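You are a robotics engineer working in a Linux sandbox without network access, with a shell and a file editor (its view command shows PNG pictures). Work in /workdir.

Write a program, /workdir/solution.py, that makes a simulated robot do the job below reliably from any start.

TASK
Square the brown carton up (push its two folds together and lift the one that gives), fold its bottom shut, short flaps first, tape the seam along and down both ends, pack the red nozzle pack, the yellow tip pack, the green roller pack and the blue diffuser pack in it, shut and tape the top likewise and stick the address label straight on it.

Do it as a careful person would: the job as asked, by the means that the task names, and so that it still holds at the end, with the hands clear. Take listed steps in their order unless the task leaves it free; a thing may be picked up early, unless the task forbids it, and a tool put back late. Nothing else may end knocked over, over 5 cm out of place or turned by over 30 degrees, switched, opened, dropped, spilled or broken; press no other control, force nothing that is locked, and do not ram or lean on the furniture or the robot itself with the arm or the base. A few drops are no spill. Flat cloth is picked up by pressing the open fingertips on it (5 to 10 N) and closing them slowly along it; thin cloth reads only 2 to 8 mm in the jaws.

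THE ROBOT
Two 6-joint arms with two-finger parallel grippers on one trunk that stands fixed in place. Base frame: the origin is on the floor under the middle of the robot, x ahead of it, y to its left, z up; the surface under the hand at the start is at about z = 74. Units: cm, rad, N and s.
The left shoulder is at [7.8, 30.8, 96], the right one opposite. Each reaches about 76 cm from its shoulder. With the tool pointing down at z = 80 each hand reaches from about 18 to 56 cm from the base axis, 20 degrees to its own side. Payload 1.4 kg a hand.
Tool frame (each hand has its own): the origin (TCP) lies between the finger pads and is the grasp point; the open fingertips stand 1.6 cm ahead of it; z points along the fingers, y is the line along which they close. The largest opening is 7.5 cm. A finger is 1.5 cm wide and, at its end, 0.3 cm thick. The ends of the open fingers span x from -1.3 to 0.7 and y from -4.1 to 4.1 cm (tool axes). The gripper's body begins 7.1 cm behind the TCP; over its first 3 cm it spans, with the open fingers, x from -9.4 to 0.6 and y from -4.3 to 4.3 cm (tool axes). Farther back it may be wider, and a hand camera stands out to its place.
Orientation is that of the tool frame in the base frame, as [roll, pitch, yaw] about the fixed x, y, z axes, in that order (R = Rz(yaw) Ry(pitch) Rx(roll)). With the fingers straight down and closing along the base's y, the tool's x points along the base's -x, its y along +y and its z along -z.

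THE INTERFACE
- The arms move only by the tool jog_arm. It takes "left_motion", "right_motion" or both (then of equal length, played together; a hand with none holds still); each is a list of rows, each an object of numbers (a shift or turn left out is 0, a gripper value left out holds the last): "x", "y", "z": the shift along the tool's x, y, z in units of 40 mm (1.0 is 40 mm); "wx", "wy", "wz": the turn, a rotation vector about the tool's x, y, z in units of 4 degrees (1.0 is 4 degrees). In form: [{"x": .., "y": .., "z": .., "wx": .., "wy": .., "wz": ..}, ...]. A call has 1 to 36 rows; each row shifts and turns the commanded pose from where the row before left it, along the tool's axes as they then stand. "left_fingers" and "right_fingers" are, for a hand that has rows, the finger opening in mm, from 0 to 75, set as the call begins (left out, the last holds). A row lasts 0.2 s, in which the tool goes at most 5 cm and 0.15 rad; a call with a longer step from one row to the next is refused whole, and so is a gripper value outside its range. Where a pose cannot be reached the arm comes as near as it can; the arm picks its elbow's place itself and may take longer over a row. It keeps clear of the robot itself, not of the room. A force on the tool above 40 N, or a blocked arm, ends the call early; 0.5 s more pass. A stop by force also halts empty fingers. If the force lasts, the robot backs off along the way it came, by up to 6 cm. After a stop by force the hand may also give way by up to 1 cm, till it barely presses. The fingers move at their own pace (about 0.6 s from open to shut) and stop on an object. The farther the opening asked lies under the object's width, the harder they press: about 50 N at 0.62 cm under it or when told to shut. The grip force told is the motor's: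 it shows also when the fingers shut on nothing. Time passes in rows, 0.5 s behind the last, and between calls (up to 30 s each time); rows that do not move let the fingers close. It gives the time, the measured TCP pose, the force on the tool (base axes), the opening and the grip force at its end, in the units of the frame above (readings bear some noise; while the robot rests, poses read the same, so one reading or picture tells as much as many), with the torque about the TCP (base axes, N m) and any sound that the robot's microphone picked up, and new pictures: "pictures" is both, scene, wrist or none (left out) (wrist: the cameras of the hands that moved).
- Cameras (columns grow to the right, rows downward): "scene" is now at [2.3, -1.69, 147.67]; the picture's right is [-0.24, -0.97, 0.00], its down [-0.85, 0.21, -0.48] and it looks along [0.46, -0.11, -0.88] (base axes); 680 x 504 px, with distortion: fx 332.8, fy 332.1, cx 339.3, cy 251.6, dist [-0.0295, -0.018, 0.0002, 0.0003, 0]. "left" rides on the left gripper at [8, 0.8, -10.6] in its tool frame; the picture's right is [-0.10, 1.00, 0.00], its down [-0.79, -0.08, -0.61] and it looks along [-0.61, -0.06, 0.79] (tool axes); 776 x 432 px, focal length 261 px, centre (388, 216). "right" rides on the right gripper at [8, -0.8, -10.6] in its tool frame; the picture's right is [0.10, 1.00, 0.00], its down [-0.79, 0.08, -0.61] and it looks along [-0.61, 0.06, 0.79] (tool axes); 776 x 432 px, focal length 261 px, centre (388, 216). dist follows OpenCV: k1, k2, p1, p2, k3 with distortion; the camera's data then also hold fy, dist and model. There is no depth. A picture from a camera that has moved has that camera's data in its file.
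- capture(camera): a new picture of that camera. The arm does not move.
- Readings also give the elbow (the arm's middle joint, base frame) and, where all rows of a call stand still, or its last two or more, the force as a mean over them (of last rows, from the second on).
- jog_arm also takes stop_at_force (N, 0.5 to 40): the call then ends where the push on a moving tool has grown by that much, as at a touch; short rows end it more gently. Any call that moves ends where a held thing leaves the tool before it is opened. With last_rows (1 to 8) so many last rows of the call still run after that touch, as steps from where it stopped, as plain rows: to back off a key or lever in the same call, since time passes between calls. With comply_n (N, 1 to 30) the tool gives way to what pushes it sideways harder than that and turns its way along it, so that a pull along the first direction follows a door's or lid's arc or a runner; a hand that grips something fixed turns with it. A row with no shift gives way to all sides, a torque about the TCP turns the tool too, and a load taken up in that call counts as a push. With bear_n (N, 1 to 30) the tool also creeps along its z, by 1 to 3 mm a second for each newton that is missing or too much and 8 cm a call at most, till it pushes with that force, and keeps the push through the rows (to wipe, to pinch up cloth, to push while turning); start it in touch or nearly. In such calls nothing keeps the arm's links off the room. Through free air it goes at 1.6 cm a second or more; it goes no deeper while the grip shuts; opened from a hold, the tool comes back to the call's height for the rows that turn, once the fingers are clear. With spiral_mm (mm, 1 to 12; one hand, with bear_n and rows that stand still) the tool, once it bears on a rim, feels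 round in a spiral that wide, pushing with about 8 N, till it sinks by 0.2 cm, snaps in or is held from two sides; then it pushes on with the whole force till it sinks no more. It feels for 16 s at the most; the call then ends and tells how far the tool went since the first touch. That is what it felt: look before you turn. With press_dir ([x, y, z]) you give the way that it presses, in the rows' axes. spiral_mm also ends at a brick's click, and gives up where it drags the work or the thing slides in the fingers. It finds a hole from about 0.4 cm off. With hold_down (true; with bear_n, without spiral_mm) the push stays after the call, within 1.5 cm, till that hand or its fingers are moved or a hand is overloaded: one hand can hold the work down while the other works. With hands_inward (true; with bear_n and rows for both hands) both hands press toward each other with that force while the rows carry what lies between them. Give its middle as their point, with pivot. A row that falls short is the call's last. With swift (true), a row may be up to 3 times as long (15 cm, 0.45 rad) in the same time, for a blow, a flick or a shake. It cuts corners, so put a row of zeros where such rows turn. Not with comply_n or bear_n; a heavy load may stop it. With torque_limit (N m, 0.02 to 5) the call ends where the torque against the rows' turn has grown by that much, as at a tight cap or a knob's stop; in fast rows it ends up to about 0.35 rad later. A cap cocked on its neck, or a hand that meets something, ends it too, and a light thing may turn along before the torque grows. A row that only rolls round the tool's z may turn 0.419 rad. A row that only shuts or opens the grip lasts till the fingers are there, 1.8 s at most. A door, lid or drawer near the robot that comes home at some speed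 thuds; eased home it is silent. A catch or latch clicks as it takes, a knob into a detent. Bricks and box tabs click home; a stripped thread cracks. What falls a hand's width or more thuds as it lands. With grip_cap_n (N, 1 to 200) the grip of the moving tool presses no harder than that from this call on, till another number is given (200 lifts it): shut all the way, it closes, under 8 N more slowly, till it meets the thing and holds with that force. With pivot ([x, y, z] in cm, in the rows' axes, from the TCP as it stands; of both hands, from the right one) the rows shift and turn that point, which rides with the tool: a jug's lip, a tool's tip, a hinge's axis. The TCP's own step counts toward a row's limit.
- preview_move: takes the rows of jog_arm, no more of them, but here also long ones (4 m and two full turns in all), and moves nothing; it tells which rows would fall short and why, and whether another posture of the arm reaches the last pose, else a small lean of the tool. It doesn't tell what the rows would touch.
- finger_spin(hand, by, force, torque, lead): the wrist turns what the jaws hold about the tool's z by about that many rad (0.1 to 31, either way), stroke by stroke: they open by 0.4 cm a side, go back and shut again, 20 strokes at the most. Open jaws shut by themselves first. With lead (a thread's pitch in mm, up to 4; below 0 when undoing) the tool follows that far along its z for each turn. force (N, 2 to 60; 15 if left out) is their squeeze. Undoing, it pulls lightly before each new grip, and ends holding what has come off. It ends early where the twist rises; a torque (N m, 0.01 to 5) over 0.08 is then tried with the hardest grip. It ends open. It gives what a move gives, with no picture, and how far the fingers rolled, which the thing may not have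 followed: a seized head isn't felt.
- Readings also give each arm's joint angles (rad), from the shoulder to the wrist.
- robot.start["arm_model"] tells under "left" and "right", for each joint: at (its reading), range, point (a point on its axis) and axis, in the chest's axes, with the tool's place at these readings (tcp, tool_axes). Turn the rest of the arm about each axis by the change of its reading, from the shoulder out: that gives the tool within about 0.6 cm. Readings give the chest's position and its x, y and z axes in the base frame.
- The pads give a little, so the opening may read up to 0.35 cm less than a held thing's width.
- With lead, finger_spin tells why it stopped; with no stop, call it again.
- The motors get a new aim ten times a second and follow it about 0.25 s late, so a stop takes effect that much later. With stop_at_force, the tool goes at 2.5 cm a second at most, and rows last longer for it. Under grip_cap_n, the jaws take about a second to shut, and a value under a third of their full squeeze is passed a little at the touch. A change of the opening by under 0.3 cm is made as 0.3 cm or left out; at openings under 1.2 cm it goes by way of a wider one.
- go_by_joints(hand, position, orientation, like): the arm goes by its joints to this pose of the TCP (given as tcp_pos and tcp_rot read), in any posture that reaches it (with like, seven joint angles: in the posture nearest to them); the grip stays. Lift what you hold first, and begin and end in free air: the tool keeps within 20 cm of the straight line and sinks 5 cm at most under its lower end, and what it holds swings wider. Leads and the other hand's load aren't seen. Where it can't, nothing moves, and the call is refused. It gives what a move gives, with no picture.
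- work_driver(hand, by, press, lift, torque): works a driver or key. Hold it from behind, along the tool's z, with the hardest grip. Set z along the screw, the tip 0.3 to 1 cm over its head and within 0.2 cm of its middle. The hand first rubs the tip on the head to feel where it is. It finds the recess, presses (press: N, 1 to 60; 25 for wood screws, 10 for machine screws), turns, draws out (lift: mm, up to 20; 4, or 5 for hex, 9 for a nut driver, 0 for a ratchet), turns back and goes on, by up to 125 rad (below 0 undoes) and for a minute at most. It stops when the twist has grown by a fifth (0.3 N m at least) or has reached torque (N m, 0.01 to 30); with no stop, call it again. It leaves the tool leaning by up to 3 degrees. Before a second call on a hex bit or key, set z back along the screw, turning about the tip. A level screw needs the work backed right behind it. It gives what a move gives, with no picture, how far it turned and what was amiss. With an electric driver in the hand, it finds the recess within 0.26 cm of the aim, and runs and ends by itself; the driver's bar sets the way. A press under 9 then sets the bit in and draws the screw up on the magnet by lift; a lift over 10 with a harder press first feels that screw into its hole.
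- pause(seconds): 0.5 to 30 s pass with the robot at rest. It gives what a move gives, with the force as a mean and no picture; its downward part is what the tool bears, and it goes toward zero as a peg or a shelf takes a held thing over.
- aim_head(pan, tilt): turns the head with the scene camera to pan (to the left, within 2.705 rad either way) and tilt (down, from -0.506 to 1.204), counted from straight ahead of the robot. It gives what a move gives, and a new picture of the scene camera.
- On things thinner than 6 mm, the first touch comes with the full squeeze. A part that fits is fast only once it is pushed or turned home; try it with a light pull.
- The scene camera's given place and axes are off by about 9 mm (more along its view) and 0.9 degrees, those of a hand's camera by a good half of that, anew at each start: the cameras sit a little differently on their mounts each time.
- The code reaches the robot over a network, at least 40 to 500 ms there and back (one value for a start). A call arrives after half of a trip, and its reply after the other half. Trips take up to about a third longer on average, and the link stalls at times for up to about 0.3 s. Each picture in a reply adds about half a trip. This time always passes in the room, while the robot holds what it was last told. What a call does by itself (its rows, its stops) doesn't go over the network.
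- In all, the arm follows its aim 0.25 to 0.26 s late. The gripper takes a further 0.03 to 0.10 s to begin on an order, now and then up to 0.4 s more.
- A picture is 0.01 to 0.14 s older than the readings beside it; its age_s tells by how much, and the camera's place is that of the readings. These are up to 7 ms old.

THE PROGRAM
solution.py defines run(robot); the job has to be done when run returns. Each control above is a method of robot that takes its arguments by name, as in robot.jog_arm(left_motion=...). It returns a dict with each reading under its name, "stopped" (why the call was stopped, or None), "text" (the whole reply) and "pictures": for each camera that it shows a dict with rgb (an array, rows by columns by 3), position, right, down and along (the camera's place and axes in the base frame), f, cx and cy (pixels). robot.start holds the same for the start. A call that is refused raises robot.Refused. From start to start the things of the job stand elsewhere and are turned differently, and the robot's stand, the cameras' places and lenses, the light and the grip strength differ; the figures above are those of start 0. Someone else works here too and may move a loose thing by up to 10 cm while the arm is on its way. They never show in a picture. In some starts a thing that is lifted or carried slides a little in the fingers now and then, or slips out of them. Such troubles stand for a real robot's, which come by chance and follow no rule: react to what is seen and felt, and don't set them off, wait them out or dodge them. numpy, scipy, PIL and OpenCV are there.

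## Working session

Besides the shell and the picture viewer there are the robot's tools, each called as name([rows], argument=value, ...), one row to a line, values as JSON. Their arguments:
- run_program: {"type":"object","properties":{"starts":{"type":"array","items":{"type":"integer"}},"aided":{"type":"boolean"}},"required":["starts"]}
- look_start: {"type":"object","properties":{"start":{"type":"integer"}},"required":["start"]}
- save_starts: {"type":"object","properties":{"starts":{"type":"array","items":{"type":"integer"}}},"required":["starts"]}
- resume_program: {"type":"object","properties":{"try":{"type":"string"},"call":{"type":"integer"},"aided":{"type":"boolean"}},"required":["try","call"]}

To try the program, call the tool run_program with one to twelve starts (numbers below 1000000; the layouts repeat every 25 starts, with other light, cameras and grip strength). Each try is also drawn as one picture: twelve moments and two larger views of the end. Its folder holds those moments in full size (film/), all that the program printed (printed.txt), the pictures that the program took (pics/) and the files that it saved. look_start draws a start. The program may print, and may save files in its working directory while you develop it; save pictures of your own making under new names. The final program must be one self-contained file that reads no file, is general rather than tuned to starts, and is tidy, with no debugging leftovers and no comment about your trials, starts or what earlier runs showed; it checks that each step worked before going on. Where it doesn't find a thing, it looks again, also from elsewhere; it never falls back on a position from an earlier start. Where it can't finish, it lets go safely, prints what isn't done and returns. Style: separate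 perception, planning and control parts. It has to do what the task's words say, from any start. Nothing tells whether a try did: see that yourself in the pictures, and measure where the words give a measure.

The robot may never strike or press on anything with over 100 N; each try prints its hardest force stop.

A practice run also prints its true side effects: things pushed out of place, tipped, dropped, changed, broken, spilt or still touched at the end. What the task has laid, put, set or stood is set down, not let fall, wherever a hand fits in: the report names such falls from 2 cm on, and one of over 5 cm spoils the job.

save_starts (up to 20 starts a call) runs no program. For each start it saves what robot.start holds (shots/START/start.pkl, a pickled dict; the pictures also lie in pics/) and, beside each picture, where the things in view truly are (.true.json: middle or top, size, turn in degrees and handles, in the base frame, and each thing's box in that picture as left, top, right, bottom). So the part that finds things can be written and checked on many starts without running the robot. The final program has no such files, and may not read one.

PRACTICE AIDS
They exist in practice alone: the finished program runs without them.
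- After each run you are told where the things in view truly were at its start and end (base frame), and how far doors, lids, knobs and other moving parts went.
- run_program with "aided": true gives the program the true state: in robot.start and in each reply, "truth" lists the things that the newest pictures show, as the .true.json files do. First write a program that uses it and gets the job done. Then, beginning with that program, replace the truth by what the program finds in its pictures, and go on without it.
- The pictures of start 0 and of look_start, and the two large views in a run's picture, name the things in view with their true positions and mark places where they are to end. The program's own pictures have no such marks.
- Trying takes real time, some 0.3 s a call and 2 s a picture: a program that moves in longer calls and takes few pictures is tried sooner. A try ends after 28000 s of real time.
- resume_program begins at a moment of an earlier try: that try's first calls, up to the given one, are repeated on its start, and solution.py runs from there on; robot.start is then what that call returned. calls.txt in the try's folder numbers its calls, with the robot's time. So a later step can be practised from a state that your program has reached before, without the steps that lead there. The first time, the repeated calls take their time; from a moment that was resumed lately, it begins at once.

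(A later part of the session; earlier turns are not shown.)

```bash
cd /workdir && f() { sed -E 's/ g[0-9.]+//g; s/move<//; s/picture<scene<find<//; s/\| (red|yellow|green|blue|gun)=[^|]*//g; s/<tape//g; s/fold_flap<fold_long_flaps/ff/; s/<fold//; s/ F\[[^]]*\]//g' | cut -c1-130; }; awk '/STEP 11/{f=1} /^#686/{f=0} f' runs/108_start6/trace.txt | awk '/attempt fold_long/{f=1} f' | grep -v "<travel\|<settle\|PIC\|_gun\|squeeze_along" | f; sed -n '/^def standing_shape/,/^def standing_form/p;/^def find_carton/,/^def /p' src/b_perception.py
```

```text
--- attempt fold_long_flaps at call 610
    find_carton  [ 45.5  -5.7   4.9  91.5  92.3  -0.6 -11.3] misfit 0.02 seen 0.95
    find_carton  [47.6 -3.5 62.1 92.7 93.   0.2 -9.6] misfit 0.01 seen 0.94
    find_carton  [ 47.7  -3.5  62.   91.6  91.5   0.  -10.2] misfit 0.02 seen 0.92
#623 1372 ff L[50.4 2.8 90.7] R[43.5 -12. 83.6] | fT=26
#624 1374 ff L[49.6 1.4 89.7] R[43.5 -12. 83.6] | fT=39
#625 1375 ff L[49.1 0.8 89. ] R[43.5 -12. 83.4] | fT=46
#626 1376 ff L[48.8 0.5 88.3] R[43.5 -12. 83.3] | fT=54
#627 1377 ff L[48.6 0. 86.8] R[43.4 -12. 83.3] | fT=73
#628 1379 ff L[48.6 0.2 85.5] R[43.4 -12. 83.2] | fT=90 | rT=90
#629 1386 pause<ff
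#630 1390 ff L[53. 8.7 91.2] R[41.8 -14.8 82.9] | fT=52 | rT=86
    find_carton  [47.6 -3.5 63.3 92.3 91.1 57.7 -9.5] misfit 0.02 seen 0.94
    find_carton  [47.6 -3.6 62.4 92.6 92.4 57.5 -5.7] misfit 0.09 seen 0.71
#635 1403 ff L[50.7 5. 82.7] R[44.3 -10.4 91.2] | bT=18
#636 1404 ff L[50.7 5. 82.7] R[45. -8.8 90.4] | bT=32
#637 1405 ff L[50.8 5. 82.7] R[44.8 -8.8 89.7]
#638 1406 ff L[50.8 5. 82.7] R[44.1 -9.4 88.3] | bT=36
#639 1408 ff L[50.7 4.8 82.8] R[44.5 -8.8 88.3] | bT=43
#640 1409 ff L[50.5 4.5 82.7] R[45.6 -7. 88.4] | bT=63 | rT=89
#641 1410 ff L[49.8 3.9 82.7] R[46.7 -5.6 87. ] | bT=32 | fT=65
#642 1413 ff L[50.4 4.5 82.6] R[46.8 -5.9 87.1] | fT=52
#643 1420 pause<ff
#644 1423 ff L[52.3 7.7 82.7] R[41.7 -15.9 92. ] | bT=14
    find_carton  [ 42.6 -10.7  79.8  89.6  90.2  54.7  52.7] misfit 0.01 seen 0.85
=== STEP 12 taping its top at call 645
--- attempt tape at call 645
    find_carton  [ 42.3 -10.7  80.3  83.3  77.1  55.7  86.8] misfit 0.02 seen 0.93
    find_carton  [47.  -3.1 59.  86.  85.9 55.2 21.3] misfit 0.02 seen 0.94
    find_carton  [47.  -3.1 59.1 89.1 85.2 55.5 21.4] misfit 0.02 seen 0.95
#677 1488 go R[66. -13.3 103.2]
    find_roller  [-0.1  1.   1.  -0.4] misfit 0.09 seen 0.79
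    find_carton  [ 47.2  -3.   58.8   2.4 -12.9   3.4   6.5] misfit 0.06 seen 0.58
#683 1498 hold_flaps L[43.8 -1.1 90.7]
#684 1500 hold_flaps L[43.7 -0.3 88.8]
#685 1502 hold_flaps L[40.9 1.9 83. ] | lT=125 | bT=30
def standing_shape(top):
    """The carton with its upper flaps shutting at top; after its place come these flaps' angles."""
    def shape(values):
        frame = on_table(*values[:3])
        parts = [corners(box_block(frame, top - 0.3 * (len(values) > 3)))]
        for flap, angle in zip(FLAPS, np.minimum(values[3:], 90)):
            root = flap.out * flap.half + UP * (top + flap.rise)
            edge = root + FLAP * (UP * cos(angle) - flap.out * sin(angle))
            parts.append(np.array([spot(frame, *(point + np.cross(UP, flap.out) * end)) for point in (root, edge) for end in (-flap.reach, flap.reach)]))
        return parts
    return shape


def pack_shape(size):
    return lambda values: [corners(block_on(on_table(*values), size))]


def label_shape(values):
    frame = on_table(*values)
    return [np.array([spot(frame, x * LABEL_LENGTH / 2, y * LABEL_WIDTH / 2, FEEDER_HEIGHT) for x in (-1, 1) for y in (-1, 1)])]


def gun_shape(values):
    frame = on_table(*values)
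    parts = cylinder(GUN_ROLL, ROLL_RADIUS, TAPE_WIDTH / 2), corners(GUN_HANDLE)
    return [spot(frame, 0, 0, GUN_HEIGHT) + part @ frame.R.T for part in parts]


def search(view, evidence, shape, middles, yaws, more=(), more_steps=()):
    """The best fit of a shape whose first part is seen at one of the middles, in any of the yaws."""
    fits = []
    for middle in middles:
        guesses = []
        for yaw in yaws:
            centre = shape((0.0, 0.0, yaw, *more))[0].mean(axis=0)
            guesses.append((*(view.at_height(view.project(middle), centre[2]) - centre)[:2], yaw, *more))
        fits.append(fit_outline(view, evidence, shape, guesses, (1.0, 1.0, 5.0, *more_steps)))
    return min(fits, key=lambda fit: fit.misfit, default=Fit(None, 1.0, 0.0))


def card_middles(view, table):
    card = cv2.morphologyEx((view.coloured("card") > 0.5).astype(np.uint8), cv2.MORPH_CLOSE, np.ones((5, 5)))
    return [p for p in view.patches(card, TABLE + 5.0, 250, 2500) if within(table, p, -5.0)][:2]


def find_flat_carton(view, table):
    """The flat carton; the slots between its flaps tell its two ends apart."""
    fit = search(view, view.evidence("card"), flat_shape, card_middles(view, table), range(0, 180, 10))
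    if fit.values is None:
        return fit
    frame = on_table(*fit.values)

    def slot(y):
        lines = np.array([[spot(frame, x * end, y + d, 1.0) for x in np.arange(6.0, 12.0, 0.5) for end in (-1, 1)] for d in np.arange(-1, 1.1, 0.2)])
        return view.sample(view.tones[2], lines).mean(axis=1).min()

    if slot(FLAT_MIDDLE - 3.5) < slot(FLAT_MIDDLE + 3.5):
        return fit._replace(values=vec(*spot(frame, 0, 2 * FLAT_MIDDLE, 0)[:2], wrap(fit.values[2] + 180)))
    return fit._replace(values=vec(*fit.values[:2], wrap(fit.values[2])))


def filled_in(mask):
    """A mask with each of its patches made convex."""
    filled = np.zeros(mask.shape, np.uint8)
    for contour in cv2.findContours(mask.astype(np.uint8), cv2.RETR_EXTERNAL, cv2.CHAIN_APPROX_SIMPLE)[0]:
        cv2.fillConvexPoly(filled, cv2.convexHull(contour), 1)
    return filled


def pack_evidence(view, name):
    """A pack's colour and the white print that borders on it, as evidence and as a mask."""
    colour, white = view.coloured(name) > 0.5, view.coloured("white") > 0.5
    _, prints, stats, _ = cv2.connectedComponentsWithStats(white.astype(np.uint8))
    beside = np.unique(prints[white & (cv2.dilate(colour.astype(np.uint8), np.ones((5, 5))) > 0)])
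    white = np.isin(prints, beside[stats[beside, cv2.CC_STAT_AREA] < 2 * colour.sum()])
    filled = filled_in(cv2.morphologyEx((colour | white).astype(np.uint8), cv2.MORPH_CLOSE, np.ones((3, 3))))
    return np.maximum(view.evidence(name), 2.0 * (white | cv2.erode(filled, np.ones((3, 3)))) - 1).astype(np.float32), filled


def find_pack(view, name, table, taken=(), fallen=False):
    """A pack on the table, outside the blocks that other things take; the fit's values are a Pack. One that has fallen may
    stand on a side, and then fits less well, since its print is in the shade."""
    evidence, filled = pack_evidence(view, name)
    middles = [p for p in view.patches(filled, TABLE + 2.0, 8, 140) if within(table, p) and clearance(np.r_[p, 0][None], taken) > 0]
    length, width, height = flat = PACKS[name]
    sizes = (flat, (length, height, width), (width, height, length)) if fallen else (flat,)
    fits = {size: search(view, evidence, pack_shape(size), middles[:3], range(0, 180, 12)) for size in sizes}
    size = min(fits, key=lambda size: fits[size].misfit + 0.05 * (size != flat))
    values, misfit, seen = fits[size]
    return Fit(Pack(*on_table(*values), size), misfit / (1 if size == flat else 3), seen) if middles else fits[size]


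def shows_inside(view, name, box):
    """Whether a pack shows on the floor of the open box."""
    return any(within(box_block(box, 0), p, -1.0) for p in view.patches(pack_evidence(view, name)[1], TABLE + 3.0, 5, 140))


def find_gun(view, table):
    middles = [p for p in view.patches(filled_in(view.coloured("tape") > 0.5), TABLE + GUN_HEIGHT, 60, 250) if within(table, p)]
    return search(view, view.evidence("gun"), gun_shape, middles[:3], range(-180, 180, 8))


def label_evidence(view):
    bright = cv2.morphologyEx(np.clip((view.tones[2] + 0.4) / 0.6, 0, 1), cv2.MORPH_CLOSE, np.ones((5, 5)))
    return 2 * bright.astype(np.float32) - 1


def find_label(view, table):
    """The label: a white patch with the dark feeder around it."""
    white = cv2.morphologyEx((view.coloured("white") > 0.5).astype(np.uint8), cv2.MORPH_CLOSE, np.ones((5, 5)))
    middles = [p for p in view.patches(white, TABLE + FEEDER_HEIGHT, 50, 130) if within(table, p)]
    return search(view, label_evidence(view), label_shape, middles[:4], range(-80, 81, 10))


# A state of the carton: its shape, the expected further values of that shape, the block that it takes at a frame, and a
# height at which its ends are firm enough to be squeezed.
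Form = namedtuple("Form", "shape more solid firm others standing", defaults=[8.8, (), False])
FLAT = Form(flat_shape, (), flat_block)
LYING = Form(lying_shape, (), lambda frame: block_on(frame, (BOTTOM_UP, 2 * HALF_LENGTH, 2 * HALF_WIDTH)))


def tube_form(lean):
    over = -SHORT_WALL * cos(lean)
    size = 2 * HALF_TUBE, 2 * HALF_LENGTH + abs(over), 0.7 + SHORT_WALL * sin(lean)
    return Form(tube_shape, (lean,), lambda frame: block_on(frame, size, y=over / 2), others=((45.0,), (65.0,), (90.0,)))


def standing_form(top, folded=0):
def find_carton(view, table, form, near):
    """The carton in a form, where it is expected or else anywhere."""
    card = cv2.morphologyEx((view.coloured("card") > 0.5).astype(np.uint8), cv2.MORPH_CLOSE, np.ones((3, 3)))
    holes = np.zeros(card.shape, np.uint8)
    cv2.drawContours(holes, cv2.findContours(card, cv2.RETR_EXTERNAL, cv2.CHAIN_APPROX_SIMPLE)[0], -1, 1, -1)
    evidence = np.maximum(view.evidence("card"), 2.0 * cv2.erode(holes, np.ones((3, 3))) - 1).astype(np.float32)
    evidence[cv2.dilate(view.coloured("tape").astype(np.float32), np.ones((3, 3))) > 0.9] = 0.0
    steps, yaw = (10.0,) * len(form.more), yaw_of(near.R)

    def fitted(place, *choices):
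        return fit_outline(view, evidence, form.shape, [(*place, *more) for more in choices], (1.0, 1.0, 4.0, *steps))

    fit = fitted((*near.p[:2], yaw), form.more, *form.others)
    if form is FLAT:
        return fit if trusted(fit) else find_flat_carton(view, table)
    if not trusted(fit) or fit.misfit > 0.025:
        anywhere = search(view, evidence, form.shape, card_middles(view, table), yaw + np.arange(-80, 90, 10), form.more, steps)
        fit = anywhere if not trusted(fit) or trusted(anywhere) and anywhere.misfit < 0.6 * fit.misfit else fit
    return fitted(fit.values[:3], *form.others) if form.others and trusted(fit) else fit


def find_pack_below(view, name, near):
```

```bash
cd /workdir && wc -l src/*.py && grep -n "    def " src/e_job.py | head -100
```

```text
   313 src/a_geometry.py
   462 src/b_perception.py
   133 src/c_planning.py
   627 src/c_poses.py
   170 src/d_control.py
   810 src/e_job.py
  2515 total
6:    def __init__(self, arms, box):
10:    def gun(self):
15:    def place(self):
18:    def correct(self, offset):
22:    def go(self, along, height, lean, force=(0.0, 0.0), learn=(0.6, 0.0, 0.0)):
31:    def __init__(self, robot):
40:    def park(self, *sides):
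43:    def look_round(self):
55:    def see_things(self):
65:    def see_carton(self, form=None, near=None):
74:    def approach(self, goals, fingers=None):
84:    def free_hands(self, tries=3):
107:    def attempt(self, step, *arguments, tries=4):
121:    def drag(self, frames, presses, force):
126:        def hands(frame, before, offsets):
138:    def see_pack_below(self, side, name):
147:    def lay_packs_flat(self):
160:    def take_pack(self, side, name, pick):
183:    def put_pack(self, place):
192:    def clear_away(self, needed):
198:        def in_the_way(name):
203:        def moves(names):
228:    def pull_pack(self, name, frames, presses):
244:    def square_up(self):
255:    def make_room(self, bother):
269:    def see_tube(self):
278:    def open_out(self):
283:        def hands(gap, left_height, right_height):
287:        def tips():
290:        def apart():
310:    def bend_again(self):
318:    def bend_over(self, carton, braced, giving, start):
320:        def hands(angle, radius=SHORT_WALL, effort=1.0):
334:    def carry_tube(self, way):
349:    def true_up(self):
354:        def hands(frame, *state):
362:    def squeeze_along(self, frames, holds, easing=()):
366:        def hands(frame, gap, effort=0.0):
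377:    def shift_box(self, goal, distance=2.0, angle=6.0, suits=lambda box: True):
388:    def roll_box(self, plan, roll, form, face, behind=0.0):
407:    def roll_squeezed(self, grip, ahead, *outcome):
411:        def plan():
418:    def stand_bottom_up(self):
423:    def lay_over(self):
426:    def stand_upright(self):
431:    def shift_for_taping(self, top, distance, angle, least):
433:        def rating(box):
441:    def fold(self, top):
446:    def fold_short_flaps(self, top):
462:    def spread_long_flaps(self, top):
470:    def tuck_short_flaps(self, top):
475:        def hands(angles, efforts=0.0, back=0.0):
478:        def felt():
499:    def fold_long_flaps(self, top):
507:    def fold_flap(self, top, flap, opposite):
531:    def see_gun(self):
535:    def reach_for_gun(self, over, opening):
544:    def tow_gun(self, frames, tow):
561:    def take_gun(self):
576:    def put_gun(self):
586:    def lift_left_hand(self):
589:    def see_shut_box(self, top):
597:    def tape(self, top):
625:    def hold_flaps(self, top):
635:    def tape_first_end(self, roller, top):
654:    def tape_seam(self, roller, top):
659:        def roll(*steps):
686:    def tape_second_end(self, roller, top):
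709:    def return_gun(self):
722:    def pack(self, name):
735:    def lower_pack(self, way):
749:    def stick_label(self):
782:    def steps(self):
```

```bash
cd /workdir && sed -n 28,120p src/e_job.py
```

```text
class Job:
    """The steps of the job. Each starts from what is seen, checks its outcome and may be tried again."""

    def __init__(self, robot):
        self.arms = Arms(robot)
        self.eyes = Eyes(robot, self.arms)
        self.bench = Bench()
        self.station = self.gun_home = self.gun_rest = self.held = None
        self.squeeze, self.unfolded, self.fallen, self.taping_places = LIGHT_SQUEEZE, [], [], {}

    # --- Looking, and getting over trouble ---

    def park(self, *sides):
        self.arms.travel({side: PARKED[side] for side in sides or SIDES}, self.bench.blocks())

    def look_round(self):
        self.park()
        self.eyes.calibrate()
        bench, view = self.bench, self.eyes.scene()
        bench.table = find_table(view)
        bench.leaflet = [solid for solid in [find_leaflet(view, bench.table)] if solid]
        self.see_things()
        expect(len(bench.packs) == len(PACKS), "not all packs are found")
        found = self.eyes.find({"carton": lambda view: find_flat_carton(view, bench.table)})
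        bench.carton = on_table(*expect(found, "the flat carton is not found")["carton"])
        self.gun_home = bench.gun

    def see_things(self):
        """Finds the gun, the label and the loose packs; what the carton hides keeps its place. The hands are parked."""
        bench = self.bench
        found = self.eyes.find({"gun": lambda view: find_gun(view, bench.table), "label": lambda view: find_label(view, bench.table)})
        bench.gun = on_table(*found["gun"]) if "gun" in found else expect(bench.gun, "the tape gun is not found")
        bench.label = on_table(*found["label"]) if "label" in found else expect(bench.label, "the label is not found")
        taken = gun_blocks(bench.gun) + ([bench.solid()] if bench.form is not FLAT else [])
        bench.packs.update(self.eyes.find({name: functools.partial(find_pack, name=name, table=bench.table, taken=taken, fallen=name in self.fallen)
                                           for name in bench.loose}))

    def see_carton(self, form=None, near=None):
        """Finds the carton in a form. Returns the further values of that form."""
        bench = self.bench
        bench.form, bench.carton = form or bench.form, near or bench.carton
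        found = self.eyes.find({"carton": lambda view: find_carton(view, bench.table, bench.form, bench.carton)})
        values = expect(found, "the carton is not seen as it should be")["carton"]
        bench.carton = on_table(*values[:3])
        return values[3:]

    def approach(self, goals, fingers=None):
        """Brings the hands up to the carton, and makes sure that it has stayed where it was."""
        before = self.bench.carton
        expect(min(reach_margin(side, goal) for side, goal in goals.items()) > -0.05, "the carton is out of reach")
        self.arms.travel(goals, self.bench.blocks(), keep=2.0)
        self.arms.settle(goals, fingers)
        self.see_carton()
        expect(alike(before, self.bench.carton, 1.5, 6.0), "the carton has moved")
        self.bench.carton = before

    def free_hands(self, tries=3):
        """Takes the pressure off, sets down what is held and parks the hands."""
        arms = self.arms
        try:
            if self.gun_rest and arms.opening("right") < 1.5 or self.held and arms.opening(self.held[0]) < 2.0:
                self.fallen += [self.held[1]] if self.held else []
                self.gun_rest = self.held = None
                arms.load = {side: np.zeros((0, 4)) for side in SIDES}
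            arms.move({"left": arms.pose("left"), "right": carrying(arms.pose("right")) if self.gun_rest else arms.pose("right")})
            for side in SIDES:
                if not len(arms.load[side]) and 0.6 < arms.opening(side) < 6.5:
                    arms.grip(side, arms.opening(side) + 1.0)
            if self.gun_rest:
                self.park("left")
                self.put_gun()
            if self.held:
                self.put_pack(self.held[-1])
            self.park()
        except Trouble:
            if tries == 1:
                raise
            self.free_hands(tries - 1)

    def attempt(self, step, *arguments, tries=4):
        """Runs a step; after trouble the hands come away and everything is looked at afresh for another try."""
        for left in range(tries, 0, -1):
            try:
                return step(*arguments)
            except Trouble:
                if left == 1:
                    raise
            self.free_hands()
            self.see_things()
            self.see_carton()

    # --- Loose things on the table ---
```

```bash
cd /workdir && sed -n 375,810p src/e_job.py
```

```text
        arms.move(together([hands(frames[-1], gap), hands(frames[-1], STAND_OFF)]), step=1.2)

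    def shift_box(self, goal, distance=2.0, angle=6.0, suits=lambda box: True):
        bench = self.bench
        for _ in range(4):
            if alike(bench.carton, goal, distance, angle) and suits(bench.carton):
                return
            beyond = Pose(goal.p, between(bench.carton, goal, 1.06).R)
            place, *way = expect(plan_shift(bench.carton, beyond, bench.form, bench.blocks("carton")), "the box cannot be shifted")
            self.squeeze_along(*way)
            self.see_carton(near=place)
        expect(alike(bench.carton, goal, 2 * distance, 2 * angle), "the box does not come to its place")

    def roll_box(self, plan, roll, form, face, behind=0.0):
        """Rolls the box forward by a plan into a form that shows a face on top; its middle ends that far behind the station."""
        bench = self.bench
        way = plan() if alike(bench.carton, self.station, 16.0, 25.0) else None
        if not way:
            self.shift_box(self.station)
            way = expect(plan(), "the box cannot be rolled")
        before = bench.form, bench.carton
        try:
            roll(way)
        except Trouble:
            self.free_hands()
        try:
            angles = self.see_carton(form, shifted(self.station, -AHEAD * behind))
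            expect(top_face(self.eyes.scene(), bench.solid()) == face and min(angles, default=0) > -22.0, "the box has not rolled")
        except Trouble:
            bench.form, bench.carton = before
            raise

    def roll_squeezed(self, grip, ahead, *outcome):
        """Rolls the box between two fingertips that hold it at grip (x, z), onto the face that lies that far ahead of them."""
        bench = self.bench

        def plan():
            start = Pose(spot(bench.carton, grip[0], 0, grip[1]), bench.carton.R)
            return plan_roll(start, self.station, ahead, bench.solid(), bench.blocks("carton"))

        self.squeeze = FIRM_SQUEEZE
        self.roll_box(plan, lambda way: self.squeeze_along(*way, easing=(0.7, 0.45, 0.2)), *outcome)

    def stand_bottom_up(self):
        bench = self.bench
        self.square_up()
        self.roll_box(lambda: plan_standing_up(bench.carton, self.station, bench.blocks("carton")), self.carry_tube, standing_form(BOTTOM_UP), "open")

    def lay_over(self):
        self.roll_squeezed((0.0, 11.5), HALF_WIDTH, LYING, "plain", 11.5 - BOTTOM_UP / 2)

    def stand_upright(self):
        self.roll_squeezed((11.5 - BOTTOM_UP / 2, HALF_WIDTH), BOTTOM_UP - 11.5, standing_form(UPRIGHT), "open")

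    # --- The flaps ---

    def shift_for_taping(self, top, distance, angle, least):
        """Brings the box near to its taping place, till it is at least so fit to be taped."""
        def rating(box):
            return taping_fitness(box, top, self.bench.fixtures(), self.bench.table)

        if top not in self.taping_places or rating(self.taping_places[top]) <= 0:
            place = plan_taping_place(self.station, top, self.bench.fixtures(), self.bench.table)
            self.taping_places[top] = expect(place, "there is no room to tape in")
        self.shift_box(self.taping_places[top], distance, angle, lambda box: rating(box) > least)

    def fold(self, top):
        self.attempt(self.fold_short_flaps, top)
        self.unfolded = list(LONG_FLAPS)
        self.attempt(self.fold_long_flaps, top)

    def fold_short_flaps(self, top):
        """Tucks both short flaps in at once; one that stays behind is folded on its own."""
        folded = [False, False]
        for turn in range(4):
            self.true_up() if top == BOTTOM_UP and not any(folded) else self.shift_box(self.station, 4.0, 12.0)
            if turn or top == UPRIGHT:
                self.spread_long_flaps(top)
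            if any(folded):
                self.fold_flap(top, *SHORT_FLAPS[::-1 if folded[0] else 1])
            felt = self.tuck_short_flaps(top)
            seen = self.see_carton(standing_form(top, len(SHORT_FLAPS)))[:2]
            folded = (felt > 118.0) & (seen > 55.0)
            if all(folded):
                return
        raise Trouble("the short flaps do not stay down")

    def spread_long_flaps(self, top):
        """Bends the long flaps a little outward, since one that leans inward catches the short flaps."""
        ways = expect(plan_spreading(self.bench.carton, top, self.bench.blocks("carton")), "the long flaps cannot be spread")
        self.approach({side: way[0] for side, way in ways.items()})
        self.arms.move({side: way[1:] for side, way in ways.items()})
        self.arms.pause(3.0)
        self.arms.move({side: way[-3::-1] for side, way in ways.items()}, step=1.6)

    def tuck_short_flaps(self, top):
        """Leads a fingertip along the arc of each short flap, a little ahead of the angle that is felt and the harder the more
        the flap lags, and holds it there till the crease has set. Returns the angles that were reached."""
        arms, box = self.arms, self.bench.carton

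        def hands(angles, efforts=0.0, back=0.0):
            return {flap.side: tucking_pose(box, top, flap, angle, effort, back) for flap, angle, effort in zip(SHORT_FLAPS, np.broadcast_to(angles, 2), np.broadcast_to(efforts, 2))}

        def felt():
            return np.array([flap_angle(box, top, flap, arms.point(flap.side)) for flap in SHORT_FLAPS])

        self.approach(hands(0, back=FLAP_STAND_OFF))
        angles, efforts, along = np.full(2, 15.0), np.ones(2), box.R @ LEFT
        arms.move(together([hands(0, back=3.0), hands(0, 0.6), hands(angles, efforts)]), step=0.9)
        box = shifted(box, along * np.mean([(arms.point(side) - spot(pose, *TIP)) @ along for side, pose in hands(angles).items()]))
        for _ in range(14):
            efforts = np.clip(efforts * np.where(felt() < angles - 11.0, 1.25, 0.8), 1.0, 3.1)
            angles = np.minimum(np.clip(felt(), 8.0, felt().min() + 20.0) + 21.0, TUCKED)
            arms.move(hands(angles, efforts), step=0.8)
            if felt().min() > 0.8 * TUCKED:
                arms.move(hands(TUCKED, 1.0), step=0.8)
                arms.settle(hands(TUCKED))
                arms.pause(15.0)
                break
        reached = felt()
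        away = [hands(np.minimum(reached, angle)) for angle in np.arange(TUCKED - 18.0, 25.0, -20.0)]
        arms.move(together(away + [hands(np.minimum(reached, 15.0), back=FLAP_STAND_OFF)]), step=1.6, turn=5.0)
        return reached

    def fold_long_flaps(self, top):
        while self.unfolded:
            self.shift_for_taping(top, 3.5, 11.0, -np.inf)
            self.fold_flap(top, *LONG_FLAPS[::1 if len(self.unfolded) == 2 else -1])
            number = len(FLAPS) - len(self.unfolded)
            expect(self.see_carton(standing_form(top, number + 1))[number] > 28.0, "a long flap has sprung back")
            self.unfolded.pop(0)

    def fold_flap(self, top, flap, opposite):
        """Folds one flap flat, pushing the harder the more the fingertip lags, while the other hand braces the box."""
        arms, push, slid = self.arms, 0.0, 0.0
        hands = functools.partial(single_fold, self.bench.carton, top, flap, opposite)
        self.approach(hands(SINGLE_FOLD[0]), {each.side: each.opening for each in (flap, opposite)})
        arms.move(together([hands(step) for step in SINGLE_FOLD[1:3]]), step=0.9)
        for step in SINGLE_FOLD[3:]:
            for _ in range(4):
                arms.move(hands(step, push, slid), step=0.9)
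                (inside, above), (braced, _) = (from_hinge(self.bench.carton, top, each, arms.point(each.side)) for each in (flap, opposite))
                slid = float(np.clip(-0.5 - braced, -2.5, 2.5))
                lag = step[0] + slid - inside
                push = float(np.clip(push + 1.3 * lag / flap.force, -0.7, 1.0))
                if lag < 1.1:
                    break
            push *= 0.7
        folded = 3.4 < inside - slid < FLAP and -1.5 < above < 2.6
        if folded:
            arms.pause(6.0)
        arms.move(together([hands((*step[:3], 0.0, 0.0), 0.0, slid) for step in SINGLE_FOLD[-2::-1]]), step=1.6, turn=5.0, fingers=dict.fromkeys(SIDES, 0.0))
        expect(folded, "a flap does not fold")

    # --- The tape ---

    def see_gun(self):
        found = self.eyes.find({"gun": lambda view: find_gun(view, self.bench.table)})
        self.bench.gun = on_table(*expect(found, "the tape gun is not found")["gun"])

    def reach_for_gun(self, over, opening):
        """Brings the open right hand over the gun, and makes sure that the gun has stayed where it was."""
        bench = self.bench
        self.arms.travel({"left": PARKED["left"], "right": over}, bench.blocks())
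        self.arms.settle({"right": over}, {"right": opening})
        view = self.eyes.scene()
        fit = fit_outline(view, view.evidence("gun"), gun_shape, [(*bench.gun.p[:2], yaw_of(bench.gun.R))], (0.5, 0.5, 3.0))
        expect(fit.misfit < 0.25 and alike(on_table(*fit.values), bench.gun, 2.0, 15.0), "the tape gun has moved")

    def tow_gun(self, frames, tow):
        arms = self.arms
        self.reach_for_gun(towing_pose(frames[0], tow, HOVER), 6.0)
        arms.move({"right": arms.lagging("right", towing_pose(frames[0], tow))}, step=1.2)
        arms.grip("right", 0.0)
        held = abs(arms.opening("right") - 2.6) < 0.8
        if held:
            arms.move({"right": [towing_pose(frame, tow) for frame in frames]}, step=1.0)
            arms.settle({"right": towing_pose(frames[-1], tow)}, tolerance=0.5)
            self.bench.gun = frames[-1]
        arms.move({"right": arms.pose("right")})
        arms.grip("right", 5.0)
        arms.move({"right": shifted(arms.aim["right"], UP * HOVER)}, step=1.6)
        expect(held, "the gun's handle is not in the jaws")
        self.park()
        self.see_gun()

    def take_gun(self):
        arms, bench = self.arms, self.bench
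        for _ in range(3):
            if gun_fitness(bench.gun, bench.blocks("gun")) < 0.02:
                self.tow_gun(*expect(plan_tow_ready(bench.gun, bench.blocks("gun"), bench.table), "the tape gun is out of reach"))
        self.reach_for_gun(gun_grasp_pose(bench.gun, 7.0), 6.0)
        arms.move({"right": arms.lagging("right", gun_grasp_pose(bench.gun))}, step=1.4)
        arms.grip("right", 0.0)
        if abs(arms.opening("right") - 2.6) > 0.6:
            arms.grip("right", 6.0)
            arms.move({"right": gun_grasp_pose(bench.gun, 7.0)}, step=1.5)
            raise Trouble("the gun's handle is not in the jaws")
        self.gun_rest, bench.gun, arms.load["right"] = bench.gun, None, GUN_IN_HAND
        arms.move({"right": carrying(gun_grasp_pose(self.gun_rest, 8.0))}, step=1.3)

    def put_gun(self):
        arms = self.arms
        high, low, down = (carrying(gun_grasp_pose(self.gun_rest, height)) for height in (8.0, 2.5, 0.0))
        arms.travel({"right": high}, self.bench.blocks())
        arms.move({"right": low}, step=1.5)
        arms.move({"right": [down, gun_grasp_pose(self.gun_rest, -0.3)]}, step=0.5)
        self.bench.gun, self.gun_rest = self.gun_rest, None
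        arms.let_go("right", 6.0)
        arms.move({"right": shifted(arms.aim["right"], UP * 7.0)}, step=2.0)

    def lift_left_hand(self):
        self.arms.move({"left": [self.arms.pose("left"), shifted(self.arms.pose("left"), vec(0, 2.0, 4.5))]}, step=1.3)

    def see_shut_box(self, top):
        """The box with its flaps down, as a view and a frame; the frame stays as it was if the box is not clearly seen."""
        view, bench = self.eyes.scene(), self.bench
        fit = find_carton(view, bench.table, shut_form(top), bench.carton)
        if trusted(fit) and alike(on_table(*fit.values), bench.carton, 5.0, 15.0):
            bench.carton = on_table(*fit.values)
        return view, bench.carton

    def tape(self, top):
        arms, bench = self.arms, self.bench
        self.fold_long_flaps(top)
        self.shift_for_taping(top, 3.5, 8.0, 0.04)
        self.take_gun()
        self.see_carton()
        roller = Roller(arms, bench.carton)
        along, height, lean = LINING_UP
        arms.travel({"right": taping_pose(roller.box, (0, along, top + height), lean, force=(0, 0))}, bench.blocks())
        roller.go(along, top + height, lean, learn=(0.7, 0.7, 0.7))
        fit = find_roller(self.eyes.scene(), roller.gun())
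        expect(fit.seen > 0.5 and norm(fit.values[:2]) < 4.0, "the gun does not sit right in the hand")
        roller.correct(roller.box.R.T @ vec(*fit.values[:2], 0))
        self.unfolded = list(LONG_FLAPS)
        self.hold_flaps(top)
        roller.box = self.see_shut_box(top)[1]
        self.tape_first_end(roller, top)
        self.unfolded = []
        self.tape_seam(roller, top)
        unbroken = self.tape_second_end(roller, top)
        self.lift_left_hand()
        self.park("left")
        self.put_gun()
        self.park()
        seam, end = taped_share(*self.see_shut_box(top), top)
        expect(unbroken and seam > 0.8 and end >= 3.0, "the tape does not cover the seam and the ends")
        bench.form = shut_form(top)

    def hold_flaps(self, top):
        """Presses both long flaps down with the open left hand."""
        arms, box, hinge = self.arms, self.bench.carton, top + FLAPS[-1].rise
        self.approach({"left": straddle_pose(box, hinge + 9.0)}, {"left": FULL_OPENING})
        arms.move({"left": arms.lagging("left", straddle_pose(box, hinge + 4.5))})
        for height, force in ((3.0, 6.0), (1.5, 13.0), (0.3, 18.0)):
            arms.move({"left": straddle_pose(box, hinge + height, force)}, step=0.8)
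        expect(arms.point("left")[2] < TABLE + hinge + 1.8, "the long flaps do not go down")
        arms.grip("left", 4.0)

    def tape_first_end(self, roller, top):
        """Sets the tape on the far end and rolls it up to the edge; where it is not heard to unwind, the roller is set anew."""
        start = top - TAPE_DOWN[top] + 0.6
        for aside in (0.0, 1.2, -2.4):
            roller.correct(AHEAD * aside)
            for _ in range(2):
                roller.go(-WALL - 2.0, start, -10, learn=(0.7, 0.6, 0.6))
            self.arms.heard = ""
            for _ in range(2):
                roller.go(-WALL, start, -10, (6.0, 0.0))
                roller.correct(LEFT * (-WALL - roller.place()[1]))
            for height in np.linspace(start, top - 0.5, 4)[1:]:
                roller.go(-WALL, height, -10, (6.0, 0.0))
            roller.go(-WALL - 1.0, top - 0.5, -10)
            if "rip" in self.arms.heard:
                break
        expect("rip" in self.arms.heard, "the tape does not stick to the far end")
        self.arms.heard = ""

    def tape_seam(self, roller, top):
        arms, bench = self.arms, self.bench
        blocks = bench.blocks("carton") + [box_block(roller.box, top)]
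        level = top + ROLLER_RADIUS

        def roll(*steps):
            for along, lean in steps:
                roller.go(along, level, lean, (0.0, -6.0), learn=(0.6, 0.4, 0.0))
                roller.correct(UP * 0.7 * (level - roller.place()[2]))

        for along in (-10.6, -9.8, -9.0):
            roller.go(roller.place()[1], level + 1.7, -10, learn=(0.6, 0.0, 0.6))
            for _ in range(2):
                roller.go(along, level + 1.7, -10, learn=(0.6, 0.6, 0.6))
            roller.go(along, level, -10, (0.0, -6.0))
            if roller.place()[2] > top + 0.2:
                break
        roll((-9.3, -9), (-7.8, -7), (-6.0, -4), (-4.0, 0))
        self.lift_left_hand()
        arms.travel({"left": Pose(vec(42.0, 38.0, 98.0), pointing(55, -70))}, bench.blocks())
        for steps in (((-2.0, 7),), ((0.0, 15), (1.8, 24)), ((4.0, 35), (6.0, 44), (7.5, 52))):
            fit = find_roller_end(self.eyes.scene(), roller.box, roller.place())
            if fit.seen > 0.35 and abs(fit.values[1]) < 1.5:
                roller.correct(fit.values * (0.8, 0.6, 0.0))
            roll(*steps)
        hold = functools.partial(hold_down_pose, roller.box, top, *plan_hold_down(roller.box, top, roller.roller, bench.fixtures()))
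        arms.travel({"left": shifted(hold(), UP * 3.0)}, blocks, keep=2.0)
        for share in (0.4, 0.7, 1.0):
            arms.move({"left": hold(share * HOLD_DOWN_FORCE)})
        for along in (8.8, 10.0):
            roller.go(along, level, 52, (0.0, -6.0), learn=(0.6, 0.4, 0.0))

    def tape_second_end(self, roller, top):
        """Rolls the tape down the near end and tips the gun till its blade cuts. Returns whether the strip was whole till then."""
        start, end = top - 1.4, top - TAPE_DOWN[top]
        for along, height in ((10.6, top + 2.2), (WALL + 1.5, top + 2.0), (WALL + 1.5, start)):
            roller.go(along, height, 52, learn=(0.6, 0.3, 0.6))
        for _ in range(3):
            roller.go(WALL + 1.2, start, 52, learn=(0.6, 0.3, 0.6))
            roller.go(WALL, start, 52, (-5.0, 0.0))
            before, roller.box = roller.box, self.see_shut_box(top)[1]
            if abs((spot(before, 0, WALL, 0) - roller.box.p) @ roller.box.R @ AHEAD) < 0.7:
                break
        roller.correct(LEFT * np.clip(WALL - roller.place()[1], -2.0, 2.0))
        unbroken = "snap" not in self.arms.heard
        for height in np.linspace(start, end, 4)[1:]:
            roller.go(WALL, height, 52, (-5.0, 0.0), learn=(0.6, 0.0, 0.4))
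        self.arms.heard = ""
        for lean in (42, 34, 27, 20, 14):
            roller.go(WALL, end, lean, (-4.5, 0.0))
            if "snap" in self.arms.heard:
                break
        roller.go(WALL + 3.5, end + 0.6, lean)
        return unbroken

    def return_gun(self):
        bench = self.bench
        for _ in range(3):
            if alike(bench.gun, self.gun_home, 2.0, 12.0):
                return
            frames, tow = expect(plan_tow_home(bench.gun, self.gun_home, bench.blocks("gun"), bench.table), "the gun cannot be put back")
            if alike(bench.gun, frames[-1], 1.2, 5.0):
                break
            self.tow_gun(frames, tow)
        expect(alike(bench.gun, self.gun_home, 4.5, 27.0), "the gun is not back in its place")

    # --- Packing and labelling ---

    def pack(self, name):
        """Puts a pack in its slot. For one that has slipped and is not on the table, the hand's camera looks into the box."""
        arms, bench = self.arms, self.bench
        self.lay_packs_flat()
        self.shift_box(self.station, 2.5, 8.0)
        if name in bench.packs:
            self.take_pack("left", name, expect(plan_pick(name, bench.packs[name], bench.blocks(name)), f"the {name} pack cannot be taken"))
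            self.lower_pack(packing_way(bench.carton, SLOTS[name]))
        else:
            arms.travel({"left": peering_pose(bench.carton)}, bench.blocks(), keep=1.5)
            expect(shows_inside(self.eyes.hand("left"), name, bench.carton), f"the {name} pack is not seen in the box")
        bench.loose.remove(name)

    def lower_pack(self, way):
        arms = self.arms
        arms.travel({"left": way[0]}, self.bench.blocks(), keep=1.5)
        arms.settle({"left": way[0]})
        try:
            arms.move({"left": way[1:-1]}, step=1.3, turn=4.0)
            arms.move({"left": arms.lagging("left", shifted(way[-1], -UP * 0.4))}, step=0.8)
            expect(arms.opening("left") > 2.0, "the pack has slipped")
            expect(arms.pose("left").p[2] < way[-1].p[2] + 4.0, "the pack does not go down into the box")
            self.held = None
            arms.let_go("left", arms.opening("left") + 0.9)
        finally:
            arms.move({"left": [pose for pose in way[-2:0:-1] if pose.p[2] > arms.pose("left").p[2]] + way[:1]}, step=1.7, turn=5.0)

    def stick_label(self):
        arms, bench = self.arms, self.bench
        for _ in range(3):
            place, pinch = expect(plan_label(bench.label, bench.carton, bench.fixtures("label"), bench.table), "the label cannot be reached")
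            if place is bench.carton:
                break
            self.shift_box(place)
        label, box = bench.label, bench.carton
        arms.travel({"right": PARKED["right"], "left": label_pose(label, pinch, -2.5)}, bench.blocks(), keep=2.0)
        arms.settle({"left": label_pose(label, pinch, -2.5)}, {"left": 3.0})
        fit = find_label(self.eyes.scene(), bench.table)
        expect(not trusted(fit) or alike(on_table(*fit.values), label, 1.5, 10.0), "the label has moved")
        arms.move({"left": arms.lagging("left", label_pose(label, pinch, LABEL_OVERLAP))}, step=0.8)
        arms.settle({"left": label_pose(label, pinch, LABEL_OVERLAP)})
        arms.grip("left", 0.0)
        arms.move({"left": [label_pose(label, pinch, LABEL_OVERLAP - back, up) for back, up in ((1.6, 1.0), (4.6, 2.5), (7.0, 4.0), (7.8, 7.0))]}, step=0.8)
        arms.travel({"left": laying_pose(box, pinch, 0.0, 7.0)}, bench.blocks("carton") + [box_block(box, UPRIGHT + 4.0)], keep=2.0, shut=False)
        for back, height in ((-0.6, 5.0), (-0.3, 3.0), (0.0, 1.2)):
            arms.move({"left": arms.lagging("left", laying_pose(box, pinch, back, height))}, step=0.8)
        dab = plan_dab(box, bench.fixtures())
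        arms.travel({"right": dab(0, -3.0, 3.0)}, bench.blocks(), keep=2.0)
        arms.move({"right": dab(0, -3.0, 0.0, 6.0)}, step=0.8)
        arms.move({"left": laying_pose(box, pinch, 0.0, 1.4)}, fingers={"left": 1.5}, wait=3)
        arms.move({"left": [laying_pose(box, pinch, 2.4, 1.6), laying_pose(box, pinch, 7.0, 3.0)]}, step=0.8)
        self.park("left")
        for across, along in ((0, 0.5), (-2.2, 4.0), (2.2, 4.0), (2.2, -4.0), (-2.2, -4.0)):
            arms.move({"right": [shifted(arms.pose("right"), UP * 1.5), dab(across, along, 1.5), dab(across, along, 0.0, 5.0)]}, step=1.0)
        arms.move({"right": shifted(arms.pose("right"), UP * 4.0)}, step=1.5)
        self.park()
        self.see_carton()
        fit = find_stuck_label(self.eyes.scene(), bench.carton)
        expect(trusted(fit) and abs(wrap(fit.values[2] - yaw_of(bench.carton.R), 90)) < 8.0, "the label is not seen straight on the box")

    def steps(self):
        """The job's steps in their order: what each is called, and what it does."""
        attempt = self.attempt
        return [("finding the things", self.look_round),
                ("squaring the carton up", lambda: attempt(self.square_up, tries=6)),
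                ("standing it bottom up", lambda: attempt(self.stand_bottom_up)),
                ("folding its bottom shut", lambda: self.fold(BOTTOM_UP)),
                ("taping its bottom", lambda: attempt(self.tape, BOTTOM_UP)),
                ("laying it over", lambda: attempt(self.lay_over)),
                ("standing it upright", lambda: attempt(self.stand_upright)),
                *[(f"packing the {name} pack", functools.partial(attempt, self.pack, name)) for name in PACKS],
                ("folding its top shut", lambda: self.fold(UPRIGHT)),
                ("taping its top", lambda: attempt(self.tape, UPRIGHT)),
                ("putting the tape gun back", lambda: attempt(self.return_gun)),
                ("sticking the label on", lambda: attempt(self.stick_label, tries=2))]


def run(robot):
    job = Job(robot)
    steps = job.steps()
    for number, (_, step) in enumerate(steps):
        try:
            step()
        except Exception as trouble:
            print(f"Stopped because {trouble}. Not done: {', '.join(name for name, _ in steps[number:])}.")
                job.free_hands()
            return
    print("The carton is packed, taped and labelled.")
```

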